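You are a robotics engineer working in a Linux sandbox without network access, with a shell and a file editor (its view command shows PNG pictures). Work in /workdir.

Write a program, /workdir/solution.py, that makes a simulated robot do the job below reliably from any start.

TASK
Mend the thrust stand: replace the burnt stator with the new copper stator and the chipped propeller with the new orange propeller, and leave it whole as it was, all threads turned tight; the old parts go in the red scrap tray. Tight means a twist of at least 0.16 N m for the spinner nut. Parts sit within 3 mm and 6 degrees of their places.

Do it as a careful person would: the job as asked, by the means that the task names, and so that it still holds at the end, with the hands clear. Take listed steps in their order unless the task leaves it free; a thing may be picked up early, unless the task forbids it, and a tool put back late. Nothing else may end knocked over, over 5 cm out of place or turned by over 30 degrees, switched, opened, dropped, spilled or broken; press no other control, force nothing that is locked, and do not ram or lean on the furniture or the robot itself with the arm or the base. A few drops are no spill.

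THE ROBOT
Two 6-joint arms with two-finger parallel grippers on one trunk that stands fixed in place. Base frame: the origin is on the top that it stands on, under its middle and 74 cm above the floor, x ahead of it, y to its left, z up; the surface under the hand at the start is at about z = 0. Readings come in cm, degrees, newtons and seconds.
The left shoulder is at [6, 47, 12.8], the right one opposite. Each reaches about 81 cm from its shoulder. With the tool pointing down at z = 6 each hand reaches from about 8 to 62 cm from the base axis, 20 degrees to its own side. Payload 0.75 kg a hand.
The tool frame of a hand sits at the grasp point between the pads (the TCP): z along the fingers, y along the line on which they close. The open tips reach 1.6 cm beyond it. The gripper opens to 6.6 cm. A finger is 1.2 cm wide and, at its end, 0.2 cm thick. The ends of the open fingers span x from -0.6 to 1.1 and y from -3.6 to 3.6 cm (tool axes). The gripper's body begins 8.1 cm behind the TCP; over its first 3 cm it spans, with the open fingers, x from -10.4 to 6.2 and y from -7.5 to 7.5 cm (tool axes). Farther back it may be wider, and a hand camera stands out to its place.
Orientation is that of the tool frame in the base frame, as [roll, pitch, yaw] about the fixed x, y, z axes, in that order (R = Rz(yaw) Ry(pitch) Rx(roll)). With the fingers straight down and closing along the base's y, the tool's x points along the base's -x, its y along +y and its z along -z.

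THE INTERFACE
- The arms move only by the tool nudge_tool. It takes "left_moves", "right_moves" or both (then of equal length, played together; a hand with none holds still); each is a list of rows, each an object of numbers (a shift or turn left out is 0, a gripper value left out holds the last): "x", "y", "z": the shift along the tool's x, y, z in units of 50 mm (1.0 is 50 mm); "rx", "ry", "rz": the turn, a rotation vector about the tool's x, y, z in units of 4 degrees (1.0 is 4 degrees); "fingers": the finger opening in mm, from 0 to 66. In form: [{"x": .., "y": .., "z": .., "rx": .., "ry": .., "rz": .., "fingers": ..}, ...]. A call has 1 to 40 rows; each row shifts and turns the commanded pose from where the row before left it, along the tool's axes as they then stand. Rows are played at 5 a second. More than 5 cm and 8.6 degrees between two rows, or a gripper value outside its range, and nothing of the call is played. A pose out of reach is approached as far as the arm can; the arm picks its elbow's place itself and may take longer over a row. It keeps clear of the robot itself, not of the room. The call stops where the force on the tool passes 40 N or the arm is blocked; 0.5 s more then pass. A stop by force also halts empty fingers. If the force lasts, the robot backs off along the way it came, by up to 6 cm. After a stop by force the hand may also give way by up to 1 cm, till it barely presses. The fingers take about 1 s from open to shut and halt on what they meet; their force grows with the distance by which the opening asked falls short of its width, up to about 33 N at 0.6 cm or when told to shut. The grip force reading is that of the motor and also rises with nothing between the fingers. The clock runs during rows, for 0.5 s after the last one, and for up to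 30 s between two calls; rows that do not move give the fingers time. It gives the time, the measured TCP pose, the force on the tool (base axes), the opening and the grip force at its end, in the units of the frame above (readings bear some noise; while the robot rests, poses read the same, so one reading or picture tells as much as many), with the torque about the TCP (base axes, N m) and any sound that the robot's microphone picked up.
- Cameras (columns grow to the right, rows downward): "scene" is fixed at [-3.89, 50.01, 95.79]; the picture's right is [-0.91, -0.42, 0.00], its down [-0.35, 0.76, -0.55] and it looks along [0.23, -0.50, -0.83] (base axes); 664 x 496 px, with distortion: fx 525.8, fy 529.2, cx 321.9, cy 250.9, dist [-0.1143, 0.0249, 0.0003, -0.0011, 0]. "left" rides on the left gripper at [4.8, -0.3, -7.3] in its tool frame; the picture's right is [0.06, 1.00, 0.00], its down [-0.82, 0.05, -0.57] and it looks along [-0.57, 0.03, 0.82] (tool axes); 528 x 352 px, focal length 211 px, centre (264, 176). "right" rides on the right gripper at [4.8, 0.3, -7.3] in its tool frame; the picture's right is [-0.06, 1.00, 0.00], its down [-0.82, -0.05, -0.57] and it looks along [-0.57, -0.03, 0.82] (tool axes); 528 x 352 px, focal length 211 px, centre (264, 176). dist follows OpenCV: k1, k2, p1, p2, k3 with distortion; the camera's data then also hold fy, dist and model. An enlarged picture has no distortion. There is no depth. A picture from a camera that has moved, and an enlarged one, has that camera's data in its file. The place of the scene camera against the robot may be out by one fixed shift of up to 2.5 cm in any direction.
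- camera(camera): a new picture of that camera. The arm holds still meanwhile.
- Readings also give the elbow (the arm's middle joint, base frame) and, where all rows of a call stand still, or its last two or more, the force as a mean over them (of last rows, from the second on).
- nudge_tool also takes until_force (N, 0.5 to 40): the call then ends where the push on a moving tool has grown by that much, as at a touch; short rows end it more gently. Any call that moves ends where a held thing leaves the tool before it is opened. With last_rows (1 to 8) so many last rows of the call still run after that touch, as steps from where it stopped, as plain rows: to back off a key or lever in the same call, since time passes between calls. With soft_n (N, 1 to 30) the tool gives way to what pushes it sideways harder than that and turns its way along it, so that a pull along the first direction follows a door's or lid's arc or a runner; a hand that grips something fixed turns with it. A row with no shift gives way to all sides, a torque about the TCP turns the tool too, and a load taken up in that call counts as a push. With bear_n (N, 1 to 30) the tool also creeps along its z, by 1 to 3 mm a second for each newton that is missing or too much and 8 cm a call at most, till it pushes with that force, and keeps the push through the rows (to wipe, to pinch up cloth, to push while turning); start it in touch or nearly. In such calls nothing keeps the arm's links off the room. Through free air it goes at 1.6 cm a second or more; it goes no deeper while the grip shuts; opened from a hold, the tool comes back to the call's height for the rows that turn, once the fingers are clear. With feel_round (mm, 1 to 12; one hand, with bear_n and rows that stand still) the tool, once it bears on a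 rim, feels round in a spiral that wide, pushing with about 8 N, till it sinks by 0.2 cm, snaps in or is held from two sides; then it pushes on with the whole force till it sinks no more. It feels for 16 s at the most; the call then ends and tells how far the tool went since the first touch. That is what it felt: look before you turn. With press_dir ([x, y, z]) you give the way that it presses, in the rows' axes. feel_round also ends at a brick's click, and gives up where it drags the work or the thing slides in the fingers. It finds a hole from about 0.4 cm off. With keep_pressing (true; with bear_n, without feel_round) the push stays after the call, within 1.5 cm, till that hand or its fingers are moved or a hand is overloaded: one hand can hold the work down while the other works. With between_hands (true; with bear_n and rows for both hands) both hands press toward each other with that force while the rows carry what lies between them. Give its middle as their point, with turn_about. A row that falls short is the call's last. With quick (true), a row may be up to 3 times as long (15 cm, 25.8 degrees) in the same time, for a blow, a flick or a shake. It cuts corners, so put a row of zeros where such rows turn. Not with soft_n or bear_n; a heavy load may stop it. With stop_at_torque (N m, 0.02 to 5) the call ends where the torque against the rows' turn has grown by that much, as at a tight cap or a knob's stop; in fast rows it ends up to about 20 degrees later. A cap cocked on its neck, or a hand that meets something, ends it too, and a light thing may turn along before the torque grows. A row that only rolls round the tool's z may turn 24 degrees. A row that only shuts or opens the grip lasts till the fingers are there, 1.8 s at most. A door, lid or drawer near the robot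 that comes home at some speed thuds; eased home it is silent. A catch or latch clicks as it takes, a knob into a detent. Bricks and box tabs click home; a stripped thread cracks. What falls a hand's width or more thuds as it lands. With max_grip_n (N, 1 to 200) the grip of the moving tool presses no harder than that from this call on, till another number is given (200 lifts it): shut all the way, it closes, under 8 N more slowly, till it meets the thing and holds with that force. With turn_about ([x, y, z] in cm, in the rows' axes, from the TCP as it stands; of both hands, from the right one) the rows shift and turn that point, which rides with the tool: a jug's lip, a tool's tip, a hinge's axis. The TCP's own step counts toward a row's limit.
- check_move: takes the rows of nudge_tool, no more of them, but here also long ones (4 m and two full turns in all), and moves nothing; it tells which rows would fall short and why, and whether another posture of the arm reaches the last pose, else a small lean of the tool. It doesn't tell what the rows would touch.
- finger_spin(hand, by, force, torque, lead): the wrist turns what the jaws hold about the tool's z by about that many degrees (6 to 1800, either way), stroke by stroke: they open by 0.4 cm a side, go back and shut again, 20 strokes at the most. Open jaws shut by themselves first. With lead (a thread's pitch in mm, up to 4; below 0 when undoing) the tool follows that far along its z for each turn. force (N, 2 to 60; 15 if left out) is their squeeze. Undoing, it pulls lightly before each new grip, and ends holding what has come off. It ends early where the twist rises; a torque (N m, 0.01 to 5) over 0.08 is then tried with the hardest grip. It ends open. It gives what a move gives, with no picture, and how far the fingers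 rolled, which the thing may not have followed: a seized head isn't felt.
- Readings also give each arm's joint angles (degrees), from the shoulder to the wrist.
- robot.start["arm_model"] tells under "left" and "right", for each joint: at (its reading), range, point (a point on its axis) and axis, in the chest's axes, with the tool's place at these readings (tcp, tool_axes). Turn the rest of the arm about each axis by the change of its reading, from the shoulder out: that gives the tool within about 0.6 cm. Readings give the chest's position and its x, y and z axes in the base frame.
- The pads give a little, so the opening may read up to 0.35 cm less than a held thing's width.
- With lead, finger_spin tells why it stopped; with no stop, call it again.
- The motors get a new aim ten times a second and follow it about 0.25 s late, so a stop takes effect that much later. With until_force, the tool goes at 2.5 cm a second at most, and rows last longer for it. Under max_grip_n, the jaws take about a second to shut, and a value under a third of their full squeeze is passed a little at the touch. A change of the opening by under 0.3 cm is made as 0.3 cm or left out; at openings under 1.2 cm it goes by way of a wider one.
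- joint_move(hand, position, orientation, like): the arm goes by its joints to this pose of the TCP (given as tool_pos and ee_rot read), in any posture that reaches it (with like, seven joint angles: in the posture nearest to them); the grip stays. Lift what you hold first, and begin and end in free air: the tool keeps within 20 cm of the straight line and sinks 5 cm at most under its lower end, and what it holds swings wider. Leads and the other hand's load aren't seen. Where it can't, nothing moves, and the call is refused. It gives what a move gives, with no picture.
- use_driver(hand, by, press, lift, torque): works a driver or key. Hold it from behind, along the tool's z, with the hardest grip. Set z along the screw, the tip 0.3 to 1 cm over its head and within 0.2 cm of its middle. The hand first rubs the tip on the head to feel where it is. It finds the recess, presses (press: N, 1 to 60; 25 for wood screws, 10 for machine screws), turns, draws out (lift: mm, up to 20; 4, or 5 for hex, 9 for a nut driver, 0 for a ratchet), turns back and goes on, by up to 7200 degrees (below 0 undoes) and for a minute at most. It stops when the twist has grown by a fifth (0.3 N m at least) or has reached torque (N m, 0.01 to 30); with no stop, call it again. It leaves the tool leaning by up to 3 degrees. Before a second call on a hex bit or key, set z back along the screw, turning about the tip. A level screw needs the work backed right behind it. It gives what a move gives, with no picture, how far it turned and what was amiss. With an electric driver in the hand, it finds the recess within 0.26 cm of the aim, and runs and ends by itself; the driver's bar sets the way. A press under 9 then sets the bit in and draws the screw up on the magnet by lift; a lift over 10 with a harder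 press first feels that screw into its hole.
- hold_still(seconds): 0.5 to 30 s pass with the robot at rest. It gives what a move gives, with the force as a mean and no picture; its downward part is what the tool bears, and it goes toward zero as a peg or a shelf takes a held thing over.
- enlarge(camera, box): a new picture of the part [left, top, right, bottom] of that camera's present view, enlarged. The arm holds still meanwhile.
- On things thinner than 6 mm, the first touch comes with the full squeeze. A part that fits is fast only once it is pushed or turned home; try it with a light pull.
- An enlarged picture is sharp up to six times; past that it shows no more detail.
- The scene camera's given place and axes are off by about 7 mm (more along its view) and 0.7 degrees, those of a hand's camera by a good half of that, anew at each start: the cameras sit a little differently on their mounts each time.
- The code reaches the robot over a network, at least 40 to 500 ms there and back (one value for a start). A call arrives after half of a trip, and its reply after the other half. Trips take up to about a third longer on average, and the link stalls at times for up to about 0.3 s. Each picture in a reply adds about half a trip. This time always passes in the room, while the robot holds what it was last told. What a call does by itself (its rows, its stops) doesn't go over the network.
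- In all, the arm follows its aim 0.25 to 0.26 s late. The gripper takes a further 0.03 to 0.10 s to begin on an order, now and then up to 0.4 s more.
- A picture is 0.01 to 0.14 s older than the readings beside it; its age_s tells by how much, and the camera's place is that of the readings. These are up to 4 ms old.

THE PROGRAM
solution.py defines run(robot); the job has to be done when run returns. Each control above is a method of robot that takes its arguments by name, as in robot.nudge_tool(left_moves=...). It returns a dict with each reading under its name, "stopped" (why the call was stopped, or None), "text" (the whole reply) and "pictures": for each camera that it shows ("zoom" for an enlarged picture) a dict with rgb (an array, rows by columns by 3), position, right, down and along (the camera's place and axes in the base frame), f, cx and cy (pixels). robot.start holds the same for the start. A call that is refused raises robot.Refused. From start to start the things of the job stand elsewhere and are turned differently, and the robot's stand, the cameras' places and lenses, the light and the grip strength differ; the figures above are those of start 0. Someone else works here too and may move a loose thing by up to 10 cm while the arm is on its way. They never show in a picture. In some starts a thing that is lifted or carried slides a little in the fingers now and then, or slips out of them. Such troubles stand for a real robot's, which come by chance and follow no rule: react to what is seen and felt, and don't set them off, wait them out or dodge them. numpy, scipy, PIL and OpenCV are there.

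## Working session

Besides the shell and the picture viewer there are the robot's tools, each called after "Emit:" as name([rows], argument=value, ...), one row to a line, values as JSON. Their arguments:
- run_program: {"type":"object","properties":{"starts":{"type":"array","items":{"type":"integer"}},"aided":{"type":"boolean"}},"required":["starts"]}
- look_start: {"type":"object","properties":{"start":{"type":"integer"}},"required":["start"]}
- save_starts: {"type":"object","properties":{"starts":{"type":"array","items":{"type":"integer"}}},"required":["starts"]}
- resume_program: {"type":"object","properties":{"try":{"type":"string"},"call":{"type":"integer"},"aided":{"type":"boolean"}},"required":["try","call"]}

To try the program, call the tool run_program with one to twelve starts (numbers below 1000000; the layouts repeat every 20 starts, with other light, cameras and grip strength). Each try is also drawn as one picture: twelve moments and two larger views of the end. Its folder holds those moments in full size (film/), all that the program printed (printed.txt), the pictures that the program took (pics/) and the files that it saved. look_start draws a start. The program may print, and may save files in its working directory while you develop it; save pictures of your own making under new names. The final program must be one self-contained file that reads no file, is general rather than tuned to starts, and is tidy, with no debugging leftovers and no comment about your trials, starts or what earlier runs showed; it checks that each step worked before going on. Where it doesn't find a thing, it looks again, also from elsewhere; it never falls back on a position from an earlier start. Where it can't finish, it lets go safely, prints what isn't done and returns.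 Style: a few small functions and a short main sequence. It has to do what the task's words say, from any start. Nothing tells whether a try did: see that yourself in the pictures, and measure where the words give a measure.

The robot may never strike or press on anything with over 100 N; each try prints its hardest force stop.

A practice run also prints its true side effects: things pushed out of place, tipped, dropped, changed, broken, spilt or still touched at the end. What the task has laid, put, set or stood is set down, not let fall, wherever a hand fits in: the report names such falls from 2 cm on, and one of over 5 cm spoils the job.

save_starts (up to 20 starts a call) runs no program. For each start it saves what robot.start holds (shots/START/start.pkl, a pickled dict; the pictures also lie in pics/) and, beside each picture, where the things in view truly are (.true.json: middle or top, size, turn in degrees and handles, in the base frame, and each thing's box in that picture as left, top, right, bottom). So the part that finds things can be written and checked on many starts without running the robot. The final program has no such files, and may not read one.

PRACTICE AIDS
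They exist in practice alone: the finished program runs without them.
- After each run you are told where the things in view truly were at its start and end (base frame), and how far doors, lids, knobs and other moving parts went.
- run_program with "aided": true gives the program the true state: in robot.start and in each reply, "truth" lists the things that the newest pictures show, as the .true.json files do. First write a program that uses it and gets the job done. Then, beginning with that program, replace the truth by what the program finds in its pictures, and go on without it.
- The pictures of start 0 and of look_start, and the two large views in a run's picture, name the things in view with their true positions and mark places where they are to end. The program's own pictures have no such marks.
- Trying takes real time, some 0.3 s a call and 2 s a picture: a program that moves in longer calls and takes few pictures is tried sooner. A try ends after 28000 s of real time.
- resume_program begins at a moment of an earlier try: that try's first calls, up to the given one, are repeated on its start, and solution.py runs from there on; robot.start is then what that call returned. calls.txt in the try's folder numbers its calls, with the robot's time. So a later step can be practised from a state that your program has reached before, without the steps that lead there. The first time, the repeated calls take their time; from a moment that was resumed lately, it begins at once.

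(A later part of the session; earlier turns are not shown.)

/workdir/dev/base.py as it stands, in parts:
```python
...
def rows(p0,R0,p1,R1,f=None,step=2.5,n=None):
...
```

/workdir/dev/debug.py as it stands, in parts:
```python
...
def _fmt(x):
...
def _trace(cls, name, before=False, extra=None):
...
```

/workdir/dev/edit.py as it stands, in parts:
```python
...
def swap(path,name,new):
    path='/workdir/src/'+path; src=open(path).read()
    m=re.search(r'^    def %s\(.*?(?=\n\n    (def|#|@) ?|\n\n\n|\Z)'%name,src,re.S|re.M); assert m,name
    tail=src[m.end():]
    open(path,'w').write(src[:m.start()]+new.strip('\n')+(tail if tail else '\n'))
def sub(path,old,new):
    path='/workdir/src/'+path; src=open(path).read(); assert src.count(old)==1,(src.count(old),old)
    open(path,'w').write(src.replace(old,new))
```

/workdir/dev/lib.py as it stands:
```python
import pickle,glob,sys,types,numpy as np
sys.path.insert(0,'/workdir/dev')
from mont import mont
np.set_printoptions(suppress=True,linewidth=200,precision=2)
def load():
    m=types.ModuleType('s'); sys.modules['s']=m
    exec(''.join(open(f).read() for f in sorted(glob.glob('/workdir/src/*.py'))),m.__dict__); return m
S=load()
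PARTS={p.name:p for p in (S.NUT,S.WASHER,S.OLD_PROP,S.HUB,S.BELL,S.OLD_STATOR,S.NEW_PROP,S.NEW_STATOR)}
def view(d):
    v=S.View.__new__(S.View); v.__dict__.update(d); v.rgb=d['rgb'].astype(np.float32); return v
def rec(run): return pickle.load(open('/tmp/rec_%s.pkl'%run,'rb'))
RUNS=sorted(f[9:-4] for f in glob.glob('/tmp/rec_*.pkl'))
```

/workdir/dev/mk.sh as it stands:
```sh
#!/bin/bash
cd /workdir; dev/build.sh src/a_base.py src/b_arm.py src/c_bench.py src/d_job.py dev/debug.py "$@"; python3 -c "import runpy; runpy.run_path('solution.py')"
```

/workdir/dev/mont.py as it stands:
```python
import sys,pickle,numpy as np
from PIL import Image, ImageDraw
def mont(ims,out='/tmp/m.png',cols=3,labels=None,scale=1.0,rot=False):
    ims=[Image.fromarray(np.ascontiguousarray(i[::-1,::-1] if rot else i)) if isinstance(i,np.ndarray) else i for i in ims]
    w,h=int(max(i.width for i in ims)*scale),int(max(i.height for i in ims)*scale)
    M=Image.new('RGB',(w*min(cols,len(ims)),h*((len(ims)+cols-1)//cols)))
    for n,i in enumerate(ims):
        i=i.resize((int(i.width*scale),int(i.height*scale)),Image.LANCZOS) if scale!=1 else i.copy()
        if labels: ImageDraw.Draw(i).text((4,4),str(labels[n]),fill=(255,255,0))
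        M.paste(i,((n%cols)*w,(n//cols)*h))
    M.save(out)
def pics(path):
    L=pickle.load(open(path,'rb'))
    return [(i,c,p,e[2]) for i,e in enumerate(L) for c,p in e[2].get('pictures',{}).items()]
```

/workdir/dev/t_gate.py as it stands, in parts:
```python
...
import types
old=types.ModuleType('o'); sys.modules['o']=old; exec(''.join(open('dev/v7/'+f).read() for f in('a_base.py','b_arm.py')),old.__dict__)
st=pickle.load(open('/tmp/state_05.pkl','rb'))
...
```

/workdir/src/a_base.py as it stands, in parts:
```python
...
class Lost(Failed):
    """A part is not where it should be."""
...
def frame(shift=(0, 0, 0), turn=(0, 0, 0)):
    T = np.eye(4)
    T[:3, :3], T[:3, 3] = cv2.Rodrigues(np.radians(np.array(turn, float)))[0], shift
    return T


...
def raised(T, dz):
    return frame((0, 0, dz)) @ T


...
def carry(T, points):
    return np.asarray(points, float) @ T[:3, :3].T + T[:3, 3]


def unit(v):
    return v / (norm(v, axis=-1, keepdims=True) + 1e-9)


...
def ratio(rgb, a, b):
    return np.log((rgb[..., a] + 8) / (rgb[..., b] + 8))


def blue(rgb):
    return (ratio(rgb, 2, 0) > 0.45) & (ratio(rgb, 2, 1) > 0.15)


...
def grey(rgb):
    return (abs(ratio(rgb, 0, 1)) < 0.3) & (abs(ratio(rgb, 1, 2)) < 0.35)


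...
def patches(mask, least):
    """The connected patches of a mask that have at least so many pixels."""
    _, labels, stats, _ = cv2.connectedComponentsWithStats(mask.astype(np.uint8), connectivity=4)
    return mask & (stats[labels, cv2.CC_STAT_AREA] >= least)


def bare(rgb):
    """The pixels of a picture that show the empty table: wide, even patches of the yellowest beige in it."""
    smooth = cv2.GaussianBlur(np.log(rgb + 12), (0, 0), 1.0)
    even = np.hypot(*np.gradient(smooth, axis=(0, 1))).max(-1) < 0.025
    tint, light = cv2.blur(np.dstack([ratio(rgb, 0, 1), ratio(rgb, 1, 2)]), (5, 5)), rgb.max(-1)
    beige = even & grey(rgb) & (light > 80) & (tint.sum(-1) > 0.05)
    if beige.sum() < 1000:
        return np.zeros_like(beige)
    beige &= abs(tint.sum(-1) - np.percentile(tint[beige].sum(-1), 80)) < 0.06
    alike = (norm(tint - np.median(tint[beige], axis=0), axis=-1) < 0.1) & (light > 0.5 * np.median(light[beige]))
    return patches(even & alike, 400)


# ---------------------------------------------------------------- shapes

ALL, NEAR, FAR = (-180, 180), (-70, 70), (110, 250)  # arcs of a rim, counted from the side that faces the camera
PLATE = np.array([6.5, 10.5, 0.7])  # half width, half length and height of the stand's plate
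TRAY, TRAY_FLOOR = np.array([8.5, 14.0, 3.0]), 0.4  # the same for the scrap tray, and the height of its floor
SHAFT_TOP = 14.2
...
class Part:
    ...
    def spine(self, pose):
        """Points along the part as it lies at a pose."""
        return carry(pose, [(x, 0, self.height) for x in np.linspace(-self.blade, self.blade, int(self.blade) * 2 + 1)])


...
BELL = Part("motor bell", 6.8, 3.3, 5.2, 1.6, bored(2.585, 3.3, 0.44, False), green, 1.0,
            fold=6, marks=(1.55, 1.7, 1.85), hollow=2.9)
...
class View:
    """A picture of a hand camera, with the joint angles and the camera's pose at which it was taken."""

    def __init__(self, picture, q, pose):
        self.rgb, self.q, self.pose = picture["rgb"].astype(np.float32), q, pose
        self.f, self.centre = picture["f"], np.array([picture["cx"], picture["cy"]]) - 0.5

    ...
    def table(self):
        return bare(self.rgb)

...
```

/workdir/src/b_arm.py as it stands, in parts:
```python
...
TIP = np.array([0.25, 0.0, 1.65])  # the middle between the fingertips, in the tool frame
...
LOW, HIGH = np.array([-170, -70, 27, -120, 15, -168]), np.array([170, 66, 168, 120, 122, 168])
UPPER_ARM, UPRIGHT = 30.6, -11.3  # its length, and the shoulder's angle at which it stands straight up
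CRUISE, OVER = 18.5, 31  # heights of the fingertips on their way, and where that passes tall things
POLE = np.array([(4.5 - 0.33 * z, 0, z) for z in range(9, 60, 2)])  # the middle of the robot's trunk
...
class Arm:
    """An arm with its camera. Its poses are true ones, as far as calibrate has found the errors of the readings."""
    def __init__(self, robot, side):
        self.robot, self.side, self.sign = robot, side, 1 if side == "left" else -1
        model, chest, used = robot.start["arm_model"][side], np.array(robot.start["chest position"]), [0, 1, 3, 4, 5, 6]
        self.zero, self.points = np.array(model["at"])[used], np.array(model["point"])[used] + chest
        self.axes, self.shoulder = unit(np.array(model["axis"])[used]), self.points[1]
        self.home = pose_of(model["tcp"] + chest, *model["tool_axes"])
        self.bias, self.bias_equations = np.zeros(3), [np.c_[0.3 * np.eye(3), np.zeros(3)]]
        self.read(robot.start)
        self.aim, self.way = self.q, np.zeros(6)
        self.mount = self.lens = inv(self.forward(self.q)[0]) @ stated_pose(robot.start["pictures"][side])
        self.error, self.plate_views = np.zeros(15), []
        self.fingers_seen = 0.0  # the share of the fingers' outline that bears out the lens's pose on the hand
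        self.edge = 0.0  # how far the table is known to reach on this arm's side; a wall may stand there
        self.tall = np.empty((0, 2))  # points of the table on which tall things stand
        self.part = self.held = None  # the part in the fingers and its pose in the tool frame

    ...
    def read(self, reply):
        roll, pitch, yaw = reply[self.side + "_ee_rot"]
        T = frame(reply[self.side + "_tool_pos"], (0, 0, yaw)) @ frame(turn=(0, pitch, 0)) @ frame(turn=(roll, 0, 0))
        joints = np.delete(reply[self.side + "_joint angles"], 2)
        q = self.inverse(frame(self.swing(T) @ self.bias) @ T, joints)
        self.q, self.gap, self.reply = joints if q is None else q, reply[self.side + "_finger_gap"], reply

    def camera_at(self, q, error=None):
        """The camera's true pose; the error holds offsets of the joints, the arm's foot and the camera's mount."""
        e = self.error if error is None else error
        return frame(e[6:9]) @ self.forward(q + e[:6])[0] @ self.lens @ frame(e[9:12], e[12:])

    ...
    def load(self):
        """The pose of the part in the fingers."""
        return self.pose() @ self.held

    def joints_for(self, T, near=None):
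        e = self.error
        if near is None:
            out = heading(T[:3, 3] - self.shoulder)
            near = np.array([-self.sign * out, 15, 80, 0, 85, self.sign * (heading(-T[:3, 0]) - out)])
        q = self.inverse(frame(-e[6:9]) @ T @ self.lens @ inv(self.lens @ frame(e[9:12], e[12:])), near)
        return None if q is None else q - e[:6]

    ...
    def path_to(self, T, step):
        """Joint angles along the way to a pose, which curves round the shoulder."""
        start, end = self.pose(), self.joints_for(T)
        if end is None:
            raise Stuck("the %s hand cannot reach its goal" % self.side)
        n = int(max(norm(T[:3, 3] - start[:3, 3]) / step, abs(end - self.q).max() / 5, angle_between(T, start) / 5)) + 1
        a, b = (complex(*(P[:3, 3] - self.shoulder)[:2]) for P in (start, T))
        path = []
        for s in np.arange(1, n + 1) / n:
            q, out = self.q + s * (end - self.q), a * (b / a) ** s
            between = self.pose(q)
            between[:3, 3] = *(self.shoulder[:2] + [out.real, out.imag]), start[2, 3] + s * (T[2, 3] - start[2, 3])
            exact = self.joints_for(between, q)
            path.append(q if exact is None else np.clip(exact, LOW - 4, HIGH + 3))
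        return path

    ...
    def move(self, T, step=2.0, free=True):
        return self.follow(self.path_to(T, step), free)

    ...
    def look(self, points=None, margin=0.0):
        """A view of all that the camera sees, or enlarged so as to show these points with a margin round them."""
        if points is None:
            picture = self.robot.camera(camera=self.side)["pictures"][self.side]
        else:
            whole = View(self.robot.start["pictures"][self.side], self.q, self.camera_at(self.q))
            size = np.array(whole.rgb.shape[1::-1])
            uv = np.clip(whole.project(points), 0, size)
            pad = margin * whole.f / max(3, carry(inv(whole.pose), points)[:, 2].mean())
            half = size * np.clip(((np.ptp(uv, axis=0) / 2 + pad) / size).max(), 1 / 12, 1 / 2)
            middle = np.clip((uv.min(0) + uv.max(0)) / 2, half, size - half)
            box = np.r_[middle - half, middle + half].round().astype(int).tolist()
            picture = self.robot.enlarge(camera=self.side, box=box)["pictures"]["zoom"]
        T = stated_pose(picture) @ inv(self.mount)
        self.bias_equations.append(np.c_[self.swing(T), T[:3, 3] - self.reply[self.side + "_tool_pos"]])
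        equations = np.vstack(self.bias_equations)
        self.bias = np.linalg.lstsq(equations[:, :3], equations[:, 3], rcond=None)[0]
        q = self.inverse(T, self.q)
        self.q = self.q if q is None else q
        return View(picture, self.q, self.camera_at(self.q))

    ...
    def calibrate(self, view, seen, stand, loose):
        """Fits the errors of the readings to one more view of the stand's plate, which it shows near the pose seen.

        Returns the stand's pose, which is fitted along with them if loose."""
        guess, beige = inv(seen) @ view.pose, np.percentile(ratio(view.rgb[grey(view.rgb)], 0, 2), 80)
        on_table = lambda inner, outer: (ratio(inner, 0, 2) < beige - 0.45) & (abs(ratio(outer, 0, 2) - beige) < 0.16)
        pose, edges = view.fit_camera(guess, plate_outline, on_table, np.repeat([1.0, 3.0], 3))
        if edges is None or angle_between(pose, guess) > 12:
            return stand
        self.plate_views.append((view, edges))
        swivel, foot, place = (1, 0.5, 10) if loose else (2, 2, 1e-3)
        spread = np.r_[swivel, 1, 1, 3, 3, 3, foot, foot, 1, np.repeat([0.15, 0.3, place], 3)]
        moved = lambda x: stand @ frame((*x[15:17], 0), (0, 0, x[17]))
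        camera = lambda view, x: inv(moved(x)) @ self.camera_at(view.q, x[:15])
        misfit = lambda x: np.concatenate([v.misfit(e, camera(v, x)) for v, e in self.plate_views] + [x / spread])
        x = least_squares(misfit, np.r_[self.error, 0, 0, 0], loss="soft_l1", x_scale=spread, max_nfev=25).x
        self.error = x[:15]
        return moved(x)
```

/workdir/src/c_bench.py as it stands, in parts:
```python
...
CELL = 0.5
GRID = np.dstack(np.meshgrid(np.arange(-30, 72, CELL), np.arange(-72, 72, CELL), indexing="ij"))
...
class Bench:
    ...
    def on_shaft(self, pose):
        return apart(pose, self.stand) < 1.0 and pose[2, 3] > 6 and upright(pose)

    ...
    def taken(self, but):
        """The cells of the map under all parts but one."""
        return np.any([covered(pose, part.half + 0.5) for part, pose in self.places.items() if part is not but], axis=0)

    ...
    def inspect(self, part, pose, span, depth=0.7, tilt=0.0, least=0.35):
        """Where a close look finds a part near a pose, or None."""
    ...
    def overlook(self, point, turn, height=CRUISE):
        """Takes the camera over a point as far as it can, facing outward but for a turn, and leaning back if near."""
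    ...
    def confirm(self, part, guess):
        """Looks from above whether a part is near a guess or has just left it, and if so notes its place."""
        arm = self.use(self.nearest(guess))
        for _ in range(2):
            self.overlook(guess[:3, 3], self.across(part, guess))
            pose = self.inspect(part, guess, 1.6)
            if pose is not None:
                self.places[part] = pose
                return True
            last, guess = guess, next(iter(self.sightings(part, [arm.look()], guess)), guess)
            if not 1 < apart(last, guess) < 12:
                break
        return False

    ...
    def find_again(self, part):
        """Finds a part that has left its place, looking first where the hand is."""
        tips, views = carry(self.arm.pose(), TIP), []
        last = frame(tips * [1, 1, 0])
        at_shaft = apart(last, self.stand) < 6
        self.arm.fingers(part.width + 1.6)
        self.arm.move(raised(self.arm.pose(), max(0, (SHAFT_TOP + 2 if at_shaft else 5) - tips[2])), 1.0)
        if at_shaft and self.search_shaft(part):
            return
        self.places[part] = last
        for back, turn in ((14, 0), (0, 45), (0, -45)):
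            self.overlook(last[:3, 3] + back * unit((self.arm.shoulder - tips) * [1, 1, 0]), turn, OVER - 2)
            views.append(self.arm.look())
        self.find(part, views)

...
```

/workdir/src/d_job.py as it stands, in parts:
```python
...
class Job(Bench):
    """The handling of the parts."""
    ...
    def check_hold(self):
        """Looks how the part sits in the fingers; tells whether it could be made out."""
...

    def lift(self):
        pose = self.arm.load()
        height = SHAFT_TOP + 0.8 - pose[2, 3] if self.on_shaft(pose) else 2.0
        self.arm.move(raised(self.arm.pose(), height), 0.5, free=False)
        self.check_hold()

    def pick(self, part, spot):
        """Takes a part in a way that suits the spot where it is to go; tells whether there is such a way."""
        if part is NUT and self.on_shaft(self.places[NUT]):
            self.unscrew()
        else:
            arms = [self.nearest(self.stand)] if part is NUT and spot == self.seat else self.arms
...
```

```bash
cd /workdir; cat > /tmp/t2.py <<'EOF'
import sys; sys.path.insert(0,'/workdir/dev')
from lib import *
from mont import pics
import cv2,glob
def stats(rgb,lo=-9):
    rgb=rgb.astype(np.float32)
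    smooth = cv2.GaussianBlur(np.log(rgb + 12), (0, 0), 1.0)
    even = np.hypot(*np.gradient(smooth, axis=(0, 1))).max(-1) < 0.025
    tint, light = cv2.blur(S.ratio(rgb, 0, 2), (5, 5)), rgb.max(-1)
    b = even & S.grey(rgb) & (light > 80)&(tint>lo)
    return np.percentile(tint[b],[5,50,80,90]) if b.sum()>100 else np.zeros(4)
seen=set(); rows=[]
for f in sorted(glob.glob('runs/0[12]*/log.pkl'))[::-1]:
    s=f.split('start')[1].split('/')[0]
    if s in seen: continue
    try: P=pics(f)
    except Exception: continue
    if len(P)<40: continue
    seen.add(s)
    for side in('left','right'):
        v=np.array([stats(p['rgb']) for i,c,p,r in P if c==side][:14])
        rows.append((v[0,2],v[0,3],v[0,1],v[1:,2].min(),np.median(v[1:,2]),v[1:,2].max(),v[1:,0].min(),s,side))
rows.sort(); print(len(rows))
for r in rows[:8]+rows[-5:]: print(np.array(r[:7]),*r[7:])
R=np.array([r[:7] for r in rows]); print('start80-median',np.percentile(R[:,0]-R[:,4],[0,5,50,95,100]),'min-median',np.percentile(R[:,3]-R[:,4],[0,5,50]),'max-median',np.percentile(R[:,5]-R[:,4],[50,95,100]),'wall-median',np.percentile(R[:,6]-R[:,4],[0,50,100]))
EOF
python3 /tmp/t2.py
```

```text
196
[ 0.04  0.04  0.    0.03  0.03  0.04 -0.34] 183 right
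[ 0.08  0.09  0.07  0.05  0.08  0.08 -0.14] 5 right
[ 0.09  0.1   0.07  0.08  0.08  0.09 -0.16] 183 left
[ 0.09  0.1   0.08  0.08  0.09  0.09 -0.46] 168 right
[ 0.1   0.1   0.08  0.1   0.1   0.11 -0.14] 173 left
[ 0.11  0.12  0.1   0.1   0.1   0.11 -0.12] 113 right
[ 0.11  0.12  0.1   0.1   0.11  0.11 -0.12] 147 left
[ 0.12  0.12 -0.06  0.11  0.12  0.13 -0.11] 185 left
[0.36 0.37 0.35 0.35 0.36 0.37 0.13] 167 left
[0.37 0.37 0.35 0.35 0.36 0.37 0.1 ] 134 right
[0.37 0.37 0.36 0.36 0.36 0.37 0.12] 133 right
[0.37 0.37 0.17 0.36 0.37 0.37 0.13] 112 right
[0.42 0.43 0.4  0.41 0.42 0.43 0.18] 112 left
start80-median [-0.01 -0.    0.    0.01  0.01] min-median [-0.03 -0.02 -0.01] max-median [0.01 0.01 0.02] wall-median [-0.89 -0.23 -0.21]
```

```bash
cd /workdir; mkdir -p dev/v9; cp src/*.py dev/v9/; cat > /tmp/e1.py <<'EOF'
import sys,re; sys.path.insert(0,'/workdir/dev')
from edit import *
A,B,C,D='a_base.py','b_arm.py','c_bench.py','d_job.py'
src=open('/workdir/src/'+A).read(); i=src.index('def bare(rgb):'); j=src.index('\n\n\n# ---------------------------------------------------------------- shapes')
open('/workdir/src/'+A,'w').write(src[:i]+'''def even(rgb):
    smooth = cv2.GaussianBlur(np.log(rgb + 12), (0, 0), 1.0)
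    return np.hypot(*np.gradient(smooth, axis=(0, 1))).max(-1) < 0.025


def table_tint(rgb):
    """The ratio of red to blue in which a camera shows the table, the yellowest of the wide and light surfaces."""
    return np.percentile(cv2.blur(ratio(rgb, 0, 2), (5, 5))[even(rgb) & grey(rgb) & (rgb.max(-1) > 80)], 80)


def bare(rgb, beige):
    """The pixels of a picture that show the empty table, whose tint is beige."""
    tint, light, smooth = cv2.blur(np.dstack([ratio(rgb, 0, 1), ratio(rgb, 1, 2)]), (5, 5)), rgb.max(-1), even(rgb)
    sure = smooth & grey(rgb) & (light > 80) & (abs(tint.sum(-1) - beige) < 0.06)
    if sure.sum() < 1000:
        return np.zeros_like(sure)
    alike = (norm(tint - np.median(tint[sure], axis=0), axis=-1) < 0.1) & (light > 0.5 * np.median(light[sure]))
    return patches(smooth & alike, 400)'''+src[j:])
sub(A,'''    def __init__(self, picture, q, pose):
        self.rgb, self.q, self.pose = picture["rgb"].astype(np.float32), q, pose''','''    def __init__(self, picture, q, pose, beige):
        self.rgb, self.q, self.pose, self.beige = picture["rgb"].astype(np.float32), q, pose, beige''')
sub(A,'return bare(self.rgb)','return bare(self.rgb, self.beige)')
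sub(B,'''        self.error, self.plate_views = np.zeros(15), []
        self.fingers_seen''','''        self.error, self.plate_views = np.zeros(15), []
        self.beige = table_tint(robot.start["pictures"][side]["rgb"].astype(np.float32))
        self.fingers_seen''')
sub(B,'self.q, self.camera_at(self.q))\n            size','self.q, self.camera_at(self.q), self.beige)\n            size')
sub(B,'return View(picture, self.q, self.camera_at(self.q))','return View(picture, self.q, self.camera_at(self.q), self.beige)')
sub(B,'guess, beige = inv(seen) @ view.pose, np.percentile(ratio(view.rgb[grey(view.rgb)], 0, 2), 80)','guess, beige = inv(seen) @ view.pose, self.beige')
EOF
python3 /tmp/e1.py; cat > /tmp/t2.py <<'EOF'
import sys; sys.path.insert(0,'/workdir/dev')
from lib import *
from mont import pics
import cv2,glob,types
O=types.ModuleType('o'); sys.modules['o']=O; exec(open('dev/v9/a_base.py').read(),O.__dict__)
seen=set(); n=0; dz=[]
for f in sorted(glob.glob('runs/02[4-7]*/log.pkl'))[::-1]:
    P=pics(f); L=pickle.load(open(f,'rb')); ref={c:S.table_tint(p['rgb'].astype(np.float32)) for i,c,p,r in P if i==0 and c!='scene'}
    for i,c,p,r in P:
        rgb=p['rgb'].astype(np.float32)
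        if c in ref:
            a,b=O.bare(rgb),S.bare(rgb,ref[c]); n+=1
            if (a^b).sum()>0.05*max(a.sum(),b.sum()): print(f[5:17],i,c,a.sum(),b.sum())
        elif c=='zoom' and 40<i<80 and S.blue(rgb).mean()>0.1:
            dz.append(np.percentile(S.ratio(rgb[S.grey(rgb)],0,2),80)-ref[L[i][1]['camera']])
print(n,np.percentile(dz,[0,5,50,95,100]))
EOF
python3 /tmp/t2.py
```

```text
027_start183 34 right 78131 82716
027_start183 218 left 46377 51354
027_start183 414 right 0 77827
027_start183 441 right 0 75125
027_start183 455 right 0 78990
025_start165 1233 right 50332 46826
025_start165 1383 right 53675 49754
1275 [-0.04 -0.02  0.    0.02  0.03]
```

```bash
cd /workdir; cat > /tmp/t3.py <<'EOF'
import sys; sys.path.insert(0,'/workdir/dev')
from lib import *
from mont import pics
P=pics('runs/027_start174/log.pkl'); L=pickle.load(open('runs/027_start174/log.pkl','rb'))
Q=[p for p in P if p[0] in (424,428,436,440,455,467)]
mont([p[2]['rgb'] for p in Q],'/tmp/m.png',3,[p[0] for p in Q],0.9)
for i in list(range(410,419))+list(range(437,449)):
    r=L[i][2]; print(i,L[i][0],len(L[i][1].get('right_moves',[])),r.get('right_tool_pos'),r.get('right_joint angles'),r.get('right_elbow'),r.get('right_force'),(r.get('stopped') or '')[:20])
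EOF
python3 /tmp/t3.py
```

```text
410 enlarge 0 None None None None 
411 nudge_tool 2 [19.9, -39.89, 3.47] [44.6, -5.7, 0.0, 143.4, -14.7, 68.1, -18.9] [8.1, -44.9, 43.2] [1.2, 1.4, 3.3] 
412 nudge_tool 3 [19.97, -39.92, 6.4] [44.2, -11.1, 0.0, 141.2, -14.0, 74.9, -21.3] [5.98, -46.99, 43.39] [-0.2, 0.0, -5.8] 
413 nudge_tool 2 [19.97, -39.87, 6.54] [44.2, -11.3, 0.0, 141.1, -13.9, 75.2, -21.3] [5.98, -46.99, 43.39] [0.3, -0.4, -4.9] 
414 nudge_tool 7 [19.93, -39.97, 20.11] [44.6, -24.0, 0.0, 123.3, -14.3, 104.6, -28.5] [1.22, -51.7, 42.6] [0.6, -0.3, -4.6] 
415 nudge_tool 40 [6.86, -30.84, 24.31] [57.7, -35.9, 0.0, 122.5, 23.9, 102.0, 73.5] [-0.79, -57.79, 40.6] [0.3, 0.6, 0.9] stopped in row 17 (r
416 nudge_tool 40 [6.8, -30.37, 23.98] [58.2, -35.5, 0.0, 122.9, 24.4, 100.5, 77.7] [-0.62, -57.71, 40.69] [-0.8, -3.6, -3.6] stopped in row 3 (ri
417 camera 0 None None None None 
418 nudge_tool 2 [6.9, -30.07, 23.96] [58.3, -34.8, 0.0, 122.7, 24.5, 100.1, 77.6] [-0.4, -57.42, 40.8] [2.0, 4.9, 3.6] 
437 nudge_tool 5 [16.12, -34.79, 1.4] [59.2, 0.5, 0.0, 141.6, -7.8, 65.0, -8.1] [9.2, -41.72, 42.82] [1.1, 1.6, 4.1] 
438 nudge_tool 2 [16.1, -34.83, 1.38] [59.2, 0.5, 0.0, 141.7, -7.8, 65.0, -8.2] [9.2, -41.72, 42.82] [-0.9, 0.6, 4.1] 
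439 nudge_tool 5 [16.07, -34.88, 3.47] [59.1, -3.6, 0.0, 140.6, -7.4, 69.9, -9.3] [8.1, -43.49, 43.09] [-1.2, -0.6, -5.6] 
440 enlarge 0 None None None None 
441 nudge_tool 9 [16.09, -34.96, 12.75] [59.1, -16.6, 0.0, 131.7, -7.1, 91.2, -12.2] [4.51, -49.4, 43.32] [0.6, -0.1, -0.6] stopped in row 6 (ri
442 nudge_tool 2 [16.09, -34.97, 12.74] [59.1, -16.6, 0.0, 131.7, -7.2, 91.2, -12.2] [4.51, -49.4, 43.32] [1.4, 0.7, -0.4] 
443 nudge_tool 1 [16.09, -34.97, 12.74] [59.1, -16.6, 0.0, 131.7, -7.2, 91.2, -12.2] [4.51, -49.4, 43.32] [0.6, 0.5, -0.7] 
444 nudge_tool 2 [16.09, -34.97, 12.74] [59.1, -16.6, 0.0, 131.7, -7.2, 91.3, -12.2] [4.51, -49.4, 43.32] [0.6, 0.3, 0.1] 
445 nudge_tool 4 [16.02, -35.07, 20.01] [59.3, -21.2, 0.0, 121.2, -7.6, 106.5, -14.2] [3.29, -51.6, 42.88] [1.4, -0.8, -5.4] 
446 nudge_tool 40 [3.64, -31.52, 23.5] [70.4, -33.6, 0.0, 122.9, 22.5, 103.9, 61.3] [2.1, -58.0, 41.09] [0.6, -1.0, -0.8] stopped in row 13 (r
447 nudge_tool 40 [3.31, -31.36, 23.23] [70.5, -33.6, 0.0, 123.6, 23.5, 103.0, 66.3] [2.1, -58.0, 41.09] [0.3, 2.2, -0.6] stopped in row 3 (ri
448 camera 0 None None None None 
```

View /tmp/m.png

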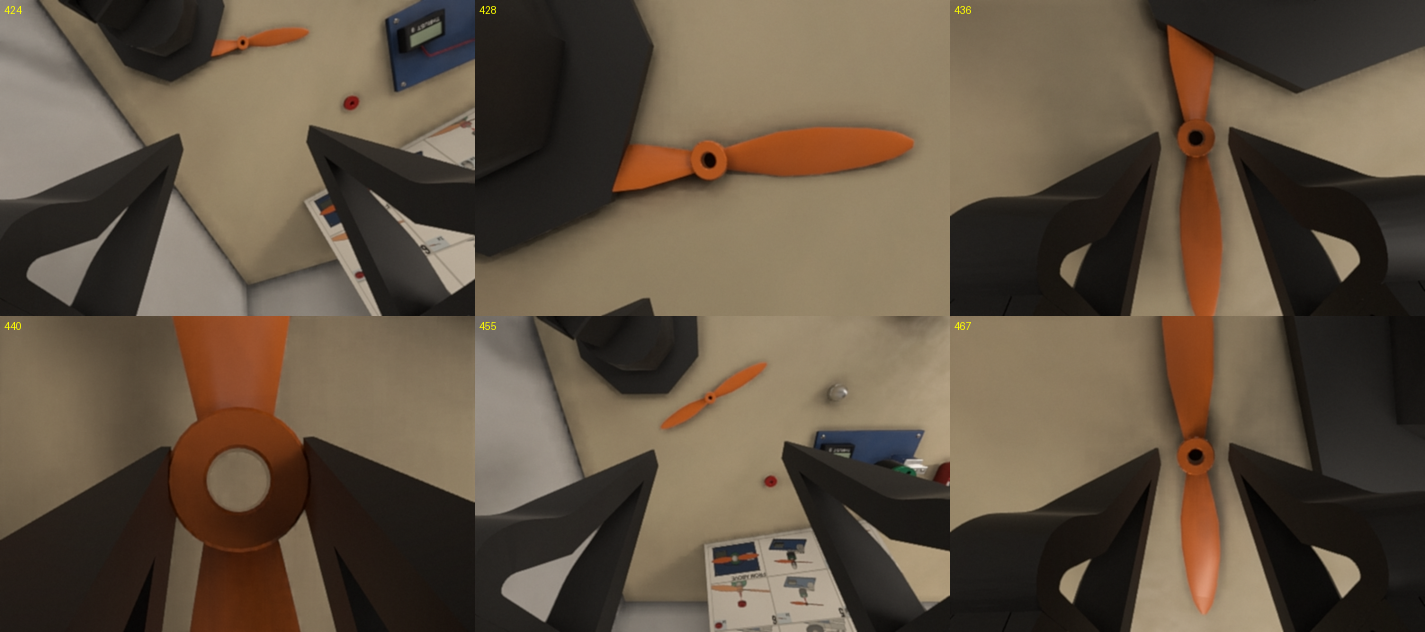

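```bash
cd /workdir; cat > /tmp/e1.py <<'EOF'
import sys,re; sys.path.insert(0,'/workdir/dev')
from edit import *
A,B,C,D='a_base.py','b_arm.py','c_bench.py','d_job.py'
swap(B,'reach','''
    def farthest_back(self, swivel):
        """The least angle of the shoulder at which the elbow keeps off a wall at the table's edge."""
        room = max(3.5, self.edge - abs(self.shoulder[1]) - 7)
        return UPRIGHT - np.degrees(np.arcsin(room / max(room, UPPER_ARM * np.sin(np.radians(swivel)))))

    def reach(self, T, swinging=False):
        """The joint angles for a pose, or None if it is out of reach; if swinging, the elbow needs room all round."""
        q = self.joints_for(T) if norm(carry(T, (0, 0, -20)) - self.shoulder) < 63 else None
        if q is None or (q < LOW).any() or (q > HIGH).any():
            return None
        return q if q[1] > self.farthest_back(90 if swinging else q[0]) else None
''')
sub(B,'''            path.append(q if exact is None else np.clip(exact, LOW - 4, HIGH + 3))
''','''            q = q if exact is None else np.clip(exact, LOW - 4, HIGH + 3)
            path.append(np.r_[q[0], max(q[1], self.farthest_back(q[0]) - 1), q[2:]])
''')
sub(C,'''        for back, turn in ((14, 0), (0, 45), (0, -45)):
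            self.overlook(last[:3, 3] + back * unit((self.arm.shoulder - tips) * [1, 1, 0]), turn, OVER - 2)
''','''        inward = (self.arm.shoulder - tips) * [1, 1, 0]
        for back, turn in ((np.clip(norm(inward) - 15, 0, 14), 0), (0, 45), (0, -45)):
            self.overlook(last[:3, 3] + back * unit(inward), turn, OVER - 2)
''')
swap(D,'lift','''
    def lift(self):
        """Lifts the held part off the shaft or the table, and draws it out if it reaches under the arm's shoulder."""
        arm, pose = self.arm, self.arm.load()
        height = SHAFT_TOP + 0.8 - pose[2, 3] if self.on_shaft(pose) else 2.0
        arm.move(raised(arm.pose(), height), 0.5, free=False)
        nearest = min((arm.part.spine(pose) - arm.shoulder) * [1, 1, 0], key=norm)
        if norm(nearest) < SHOULDER:
            arm.move(frame(SHOULDER * unit(nearest) - nearest + [0, 0, 1.5]) @ arm.pose(), 1.0)
        self.check_hold()
''')
sub(B,'CRUISE, OVER =',"SHOULDER = 12  # how far round the shoulder its housing may be in the way\nCRUISE, OVER =")
EOF
python3 /tmp/e1.py; dev/o.sh 027_start178 225 330 200 | grep -v settle | head -30; echo; dev/o.sh 027_start181 505 600 200 | grep -v settle | tail -28
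```

```text
 227 ! set_down Lost('emulated slip of the knurled drive hub at [28.60 -9.50 18.10]')
 227 > find_again knurled drive hub t=390.1
 232 inspect knurled drive hub <[28.83 -7.17 10.10] 1.2> 0.500 0.500 -> None score 0.15 truth [43.90 -17.70 0.00] yaw -9.0 tilt 0
 232 confirm_on_shaft knurled drive hub -> False 
 235 inspect knurled drive hub <[28.83 -7.17 10.10] 1.2> 0.500 0.500 -> None score 0.16 truth [43.90 -17.70 0.00] yaw -9.0 tilt 0
 235 confirm_on_shaft knurled drive hub -> False 
 238 inspect knurled drive hub <[28.83 -7.17 10.10] 1.2> 0.500 0.500 -> None score 0.18 truth [43.90 -17.70 0.00] yaw -9.0 tilt 0
 238 confirm_on_shaft knurled drive hub -> False 
 247 > find knurled drive hub (view, view, view) t=
 247 sightings knurled drive hub (view, view, view) <[28.52 -9.63 0.00] 0.0> -> [12] 
 250 inspect knurled drive hub <[46.00 -17.50 0.00] 0.0> 1.600 -> None score 0.11 truth [43.90 -17.70 0.00] yaw -9.0 tilt 0
 251 sightings knurled drive hub (view) <[46.00 -17.50 0.00] 0.0> -> [12] 
 254 inspect knurled drive hub <[35.50 -17.50 0.00] 0.0> 1.600 -> None score 0.31 truth [43.90 -17.70 0.00] yaw -9.0 tilt 0
 255 sightings knurled drive hub (view) <[35.50 -17.50 0.00] 0.0> -> [12] 
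 259 inspect knurled drive hub <[23.50 45.50 0.00] 0.0> 1.600 -> None score 0.05 truth [43.90 -17.70 0.00] yaw -9.0 tilt 0
 260 sightings knurled drive hub (view) <[23.50 45.50 0.00] 0.0> -> [12] 
 264 inspect knurled drive hub <[19.50 44.50 0.00] 0.0> 1.600 -> None score 0.04 truth [43.90 -17.70 0.00] yaw -9.0 tilt 0
 265 sightings knurled drive hub (view) <[19.50 44.50 0.00] 0.0> -> [12] 
 268 inspect knurled drive hub <[9.50 38.00 0.00] 0.0> 1.600 -> None score 0.08 truth [43.90 -17.70 0.00] yaw -9.0 tilt 0
 269 sightings knurled drive hub (view) <[9.50 38.00 0.00] 0.0> -> [12] 
 273 inspect knurled drive hub <[3.00 14.50 0.00] 0.0> 1.600 -> None score 0.05 truth [43.90 -17.70 0.00] yaw -9.0 tilt 0
 274 sightings knurled drive hub (view) <[3.00 14.50 0.00] 0.0> -> [12] 
 277 inspect knurled drive hub <[0.00 18.00 0.00] 0.0> 1.600 -> None score 0.04 truth [43.90 -17.70 0.00] yaw -9.0 tilt 0
 278 sightings knurled drive hub (view) <[0.00 18.00 0.00] 0.0> -> [12] 
 308 sightings knurled drive hub [12] <[28.52 -9.63 0.00] 0.0> -> [12] 
 311 inspect knurled drive hub <[9.00 -31.50 0.00] 0.0> 1.600 -> None score 0.09 truth [43.90 -17.70 0.00] yaw -9.0 tilt 0
 312 sightings knurled drive hub (view) <[9.00 -31.50 0.00] 0.0> -> [12] 
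 315 inspect knurled drive hub <[1.00 -24.50 0.00] 0.0> 1.600 -> None score 0.02 truth [43.90 -17.70 0.00] yaw -9.0 tilt 0
 316 sightings knurled drive hub (view) <[1.00 -24.50 0.00] 0.0> -> [12] 
 319 inspect knurled drive hub <[46.00 -18.00 0.00] 0.0> 1.600 -> None score 0.11 truth [43.90 -17.70 0.00] yaw -9.0 tilt 0

 505 sightings red prop washer (view) <[31.00 43.00 0.00] 0.0> -> (<[35.00 12.00 0.00] 0.0>, <[31.50 12.00 0.00] 0.0>, <[28.00 12.00 0.00] 0.0>, <[40.50 32.50 0.00] 0.0>) 
 533 sightings red prop washer [12] <[33.61 -10.25 0.00] 0.0> -> [6] 
 536 inspect red prop washer <[40.50 17.00 0.00] 0.0> 1.600 -> None score 0.09 truth [36.50 -12.00 1.95] yaw -79.0 tilt 90
 537 sightings red prop washer (view) <[40.50 17.00 0.00] 0.0> -> () 
 540 inspect red prop washer <[40.50 21.50 0.00] 0.0> 1.600 -> None score 0.10 truth [36.50 -12.00 1.95] yaw -79.0 tilt 90
 541 sightings red prop washer (view) <[40.50 21.50 0.00] 0.0> -> () 
 544 inspect red prop washer <[40.50 30.00 0.00] 0.0> 1.600 -> None score 0.10 truth [36.50 -12.00 1.95] yaw -79.0 tilt 90
 545 sightings red prop washer (view) <[40.50 30.00 0.00] 0.0> -> (<[31.50 12.00 0.00] 0.0>, <[27.50 12.00 0.00] 0.0>, <[37.00 12.00 0.00] 0.0>) 
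 548 inspect red prop washer <[40.50 25.50 0.00] 0.0> 1.600 -> None score 0.09 truth [36.50 -12.00 1.95] yaw -79.0 tilt 90
 549 sightings red prop washer (view) <[40.50 25.50 0.00] 0.0> -> (<[37.00 12.00 0.00] 0.0>, <[29.50 12.00 0.00] 0.0>) 
 553 inspect red prop washer <[37.50 -14.00 0.00] 0.0> 1.600 -> None score 0.13 truth [36.50 -12.00 1.95] yaw -79.0 tilt 90
 554 sightings red prop washer (view) <[37.50 -14.00 0.00] 0.0> -> [6] 
 584 sightings red prop washer [12] <[33.61 -10.25 0.00] 0.0> -> [10] 
 587 inspect red prop washer <[40.50 19.00 0.00] 0.0> 1.600 -> None score 0.10 truth [36.50 -12.00 1.95] yaw -79.0 tilt 90
 588 sightings red prop washer (view) <[40.50 19.00 0.00] 0.0> -> () 
 591 inspect red prop washer <[40.50 22.50 0.00] 0.0> 1.600 -> None score 0.09 truth [36.50 -12.00 1.95] yaw -79.0 tilt 90
 592 sightings red prop washer (view) <[40.50 22.50 0.00] 0.0> -> () 
 596 inspect red prop washer <[37.00 -11.50 0.00] 0.0> 1.600 -> None score 0.12 truth [36.50 -12.00 1.95] yaw -79.0 tilt 90
 597 sightings red prop washer (view) <[37.00 -11.50 0.00] 0.0> -> [5] 
```

```bash
cd /workdir; cat > /tmp/e1.py <<'EOF'
import sys,re; sys.path.insert(0,'/workdir/dev')
from edit import *
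A,B,C,D='a_base.py','b_arm.py','c_bench.py','d_job.py'
sub(C,'''            pose = self.inspect(part, guess, 1.6)
            if pose is not None:
                self.places[part] = pose
                return True
''','''            for span in (1.6, 3.0):
                pose = self.inspect(part, guess, span)
                if pose is not None and not self.taken(part)[norm(GRID - pose[:2, 3], axis=-1) < CELL].all():
                    self.places[part] = pose
                    return True
''')
EOF
python3 /tmp/e1.py; cat > dev/drop4.py <<'EOF'


# ---- dev: emulated slips of the bell at random moments of a carry ----
_trace(Job, 'turn_over', True); _trace(Job, 'overturned', extra=lambda s, r: 'truth %s' % LOG.truth.get('motor bell'))
_trace(Bench, 'confirm_hanging', extra=lambda s, r: '%s truth %s' % (_fmt(s.places[BELL] @ frame((0, 0, 1.65))), LOG.truth.get('motor bell')))
_nudge, _S = Arm.nudge, {}
def _nudge2(self, rows, **k):
    if self.part and not _S:
        rng = np.random.default_rng(int(abs(self.error.sum() * 1e6))); _S.update(rng=rng, left=2, wait=rng.integers(3, 24), grip=None)
    if self.part is BELL and _S['left'] and len(rows) > 2 and (self.load()[2, 3] > 13.5 or (not _J[0].on_shaft(self.load()) and self.load()[2, 3] > 1.2)) and _J[0].step_no != _S['grip']:
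        if _S['wait'] < len(rows):
            n = int(_S['wait']); _S.update(left=_S['left'] - 1, wait=_S['rng'].integers(3, 24), grip=_J[0].step_no); self.part = None
            rows = [dict(r) for r in rows[:n + 3]]; rows[n]['fingers'] = 66
            _nudge(self, rows); self.aim, self.way = self.q, np.zeros(6); self.robot.hold_still(seconds=1)
            raise Lost('emulated slip at %s' % carry(self.pose(), TIP).round())
        _S['wait'] -= len(rows)
    return _nudge(self, rows, **k)
Arm.nudge = _nudge2
_J = []; _bring = Job.bring
def _bring2(self, part, spot, put):
    _J[:] = [self]; self.step_no = (part.name, spot.__name__)
    return _bring(self, part, spot, put)
Job.bring = _bring2
EOF
dev/mk.sh dev/drop4.py; python3 dev/dry.py 0 2 | cut -c1-250
```

```text
Still running in the background as job /tmp/bash_jobs.1000/c6ca3735f4ca (pid 12043).
```

```bash
cat /tmp/bash_jobs.1000/c6ca3735f4ca/stdout /tmp/bash_jobs.1000/c6ca3735f4ca/stderr
```

```text
6 1 {'pole': (0.5, 'mount bell', [5, 13, 20])} [] ['bell->[ 5 13]', 'washer->[17 -4]', 'nut->[10 17]']
9 1 {'wall': (1.9, 'mount propeller', [36, -55, 20])} [] ['propeller->[ 35 -55]', 'washer->[ 17 -25]']
40 runs
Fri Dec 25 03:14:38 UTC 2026
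```

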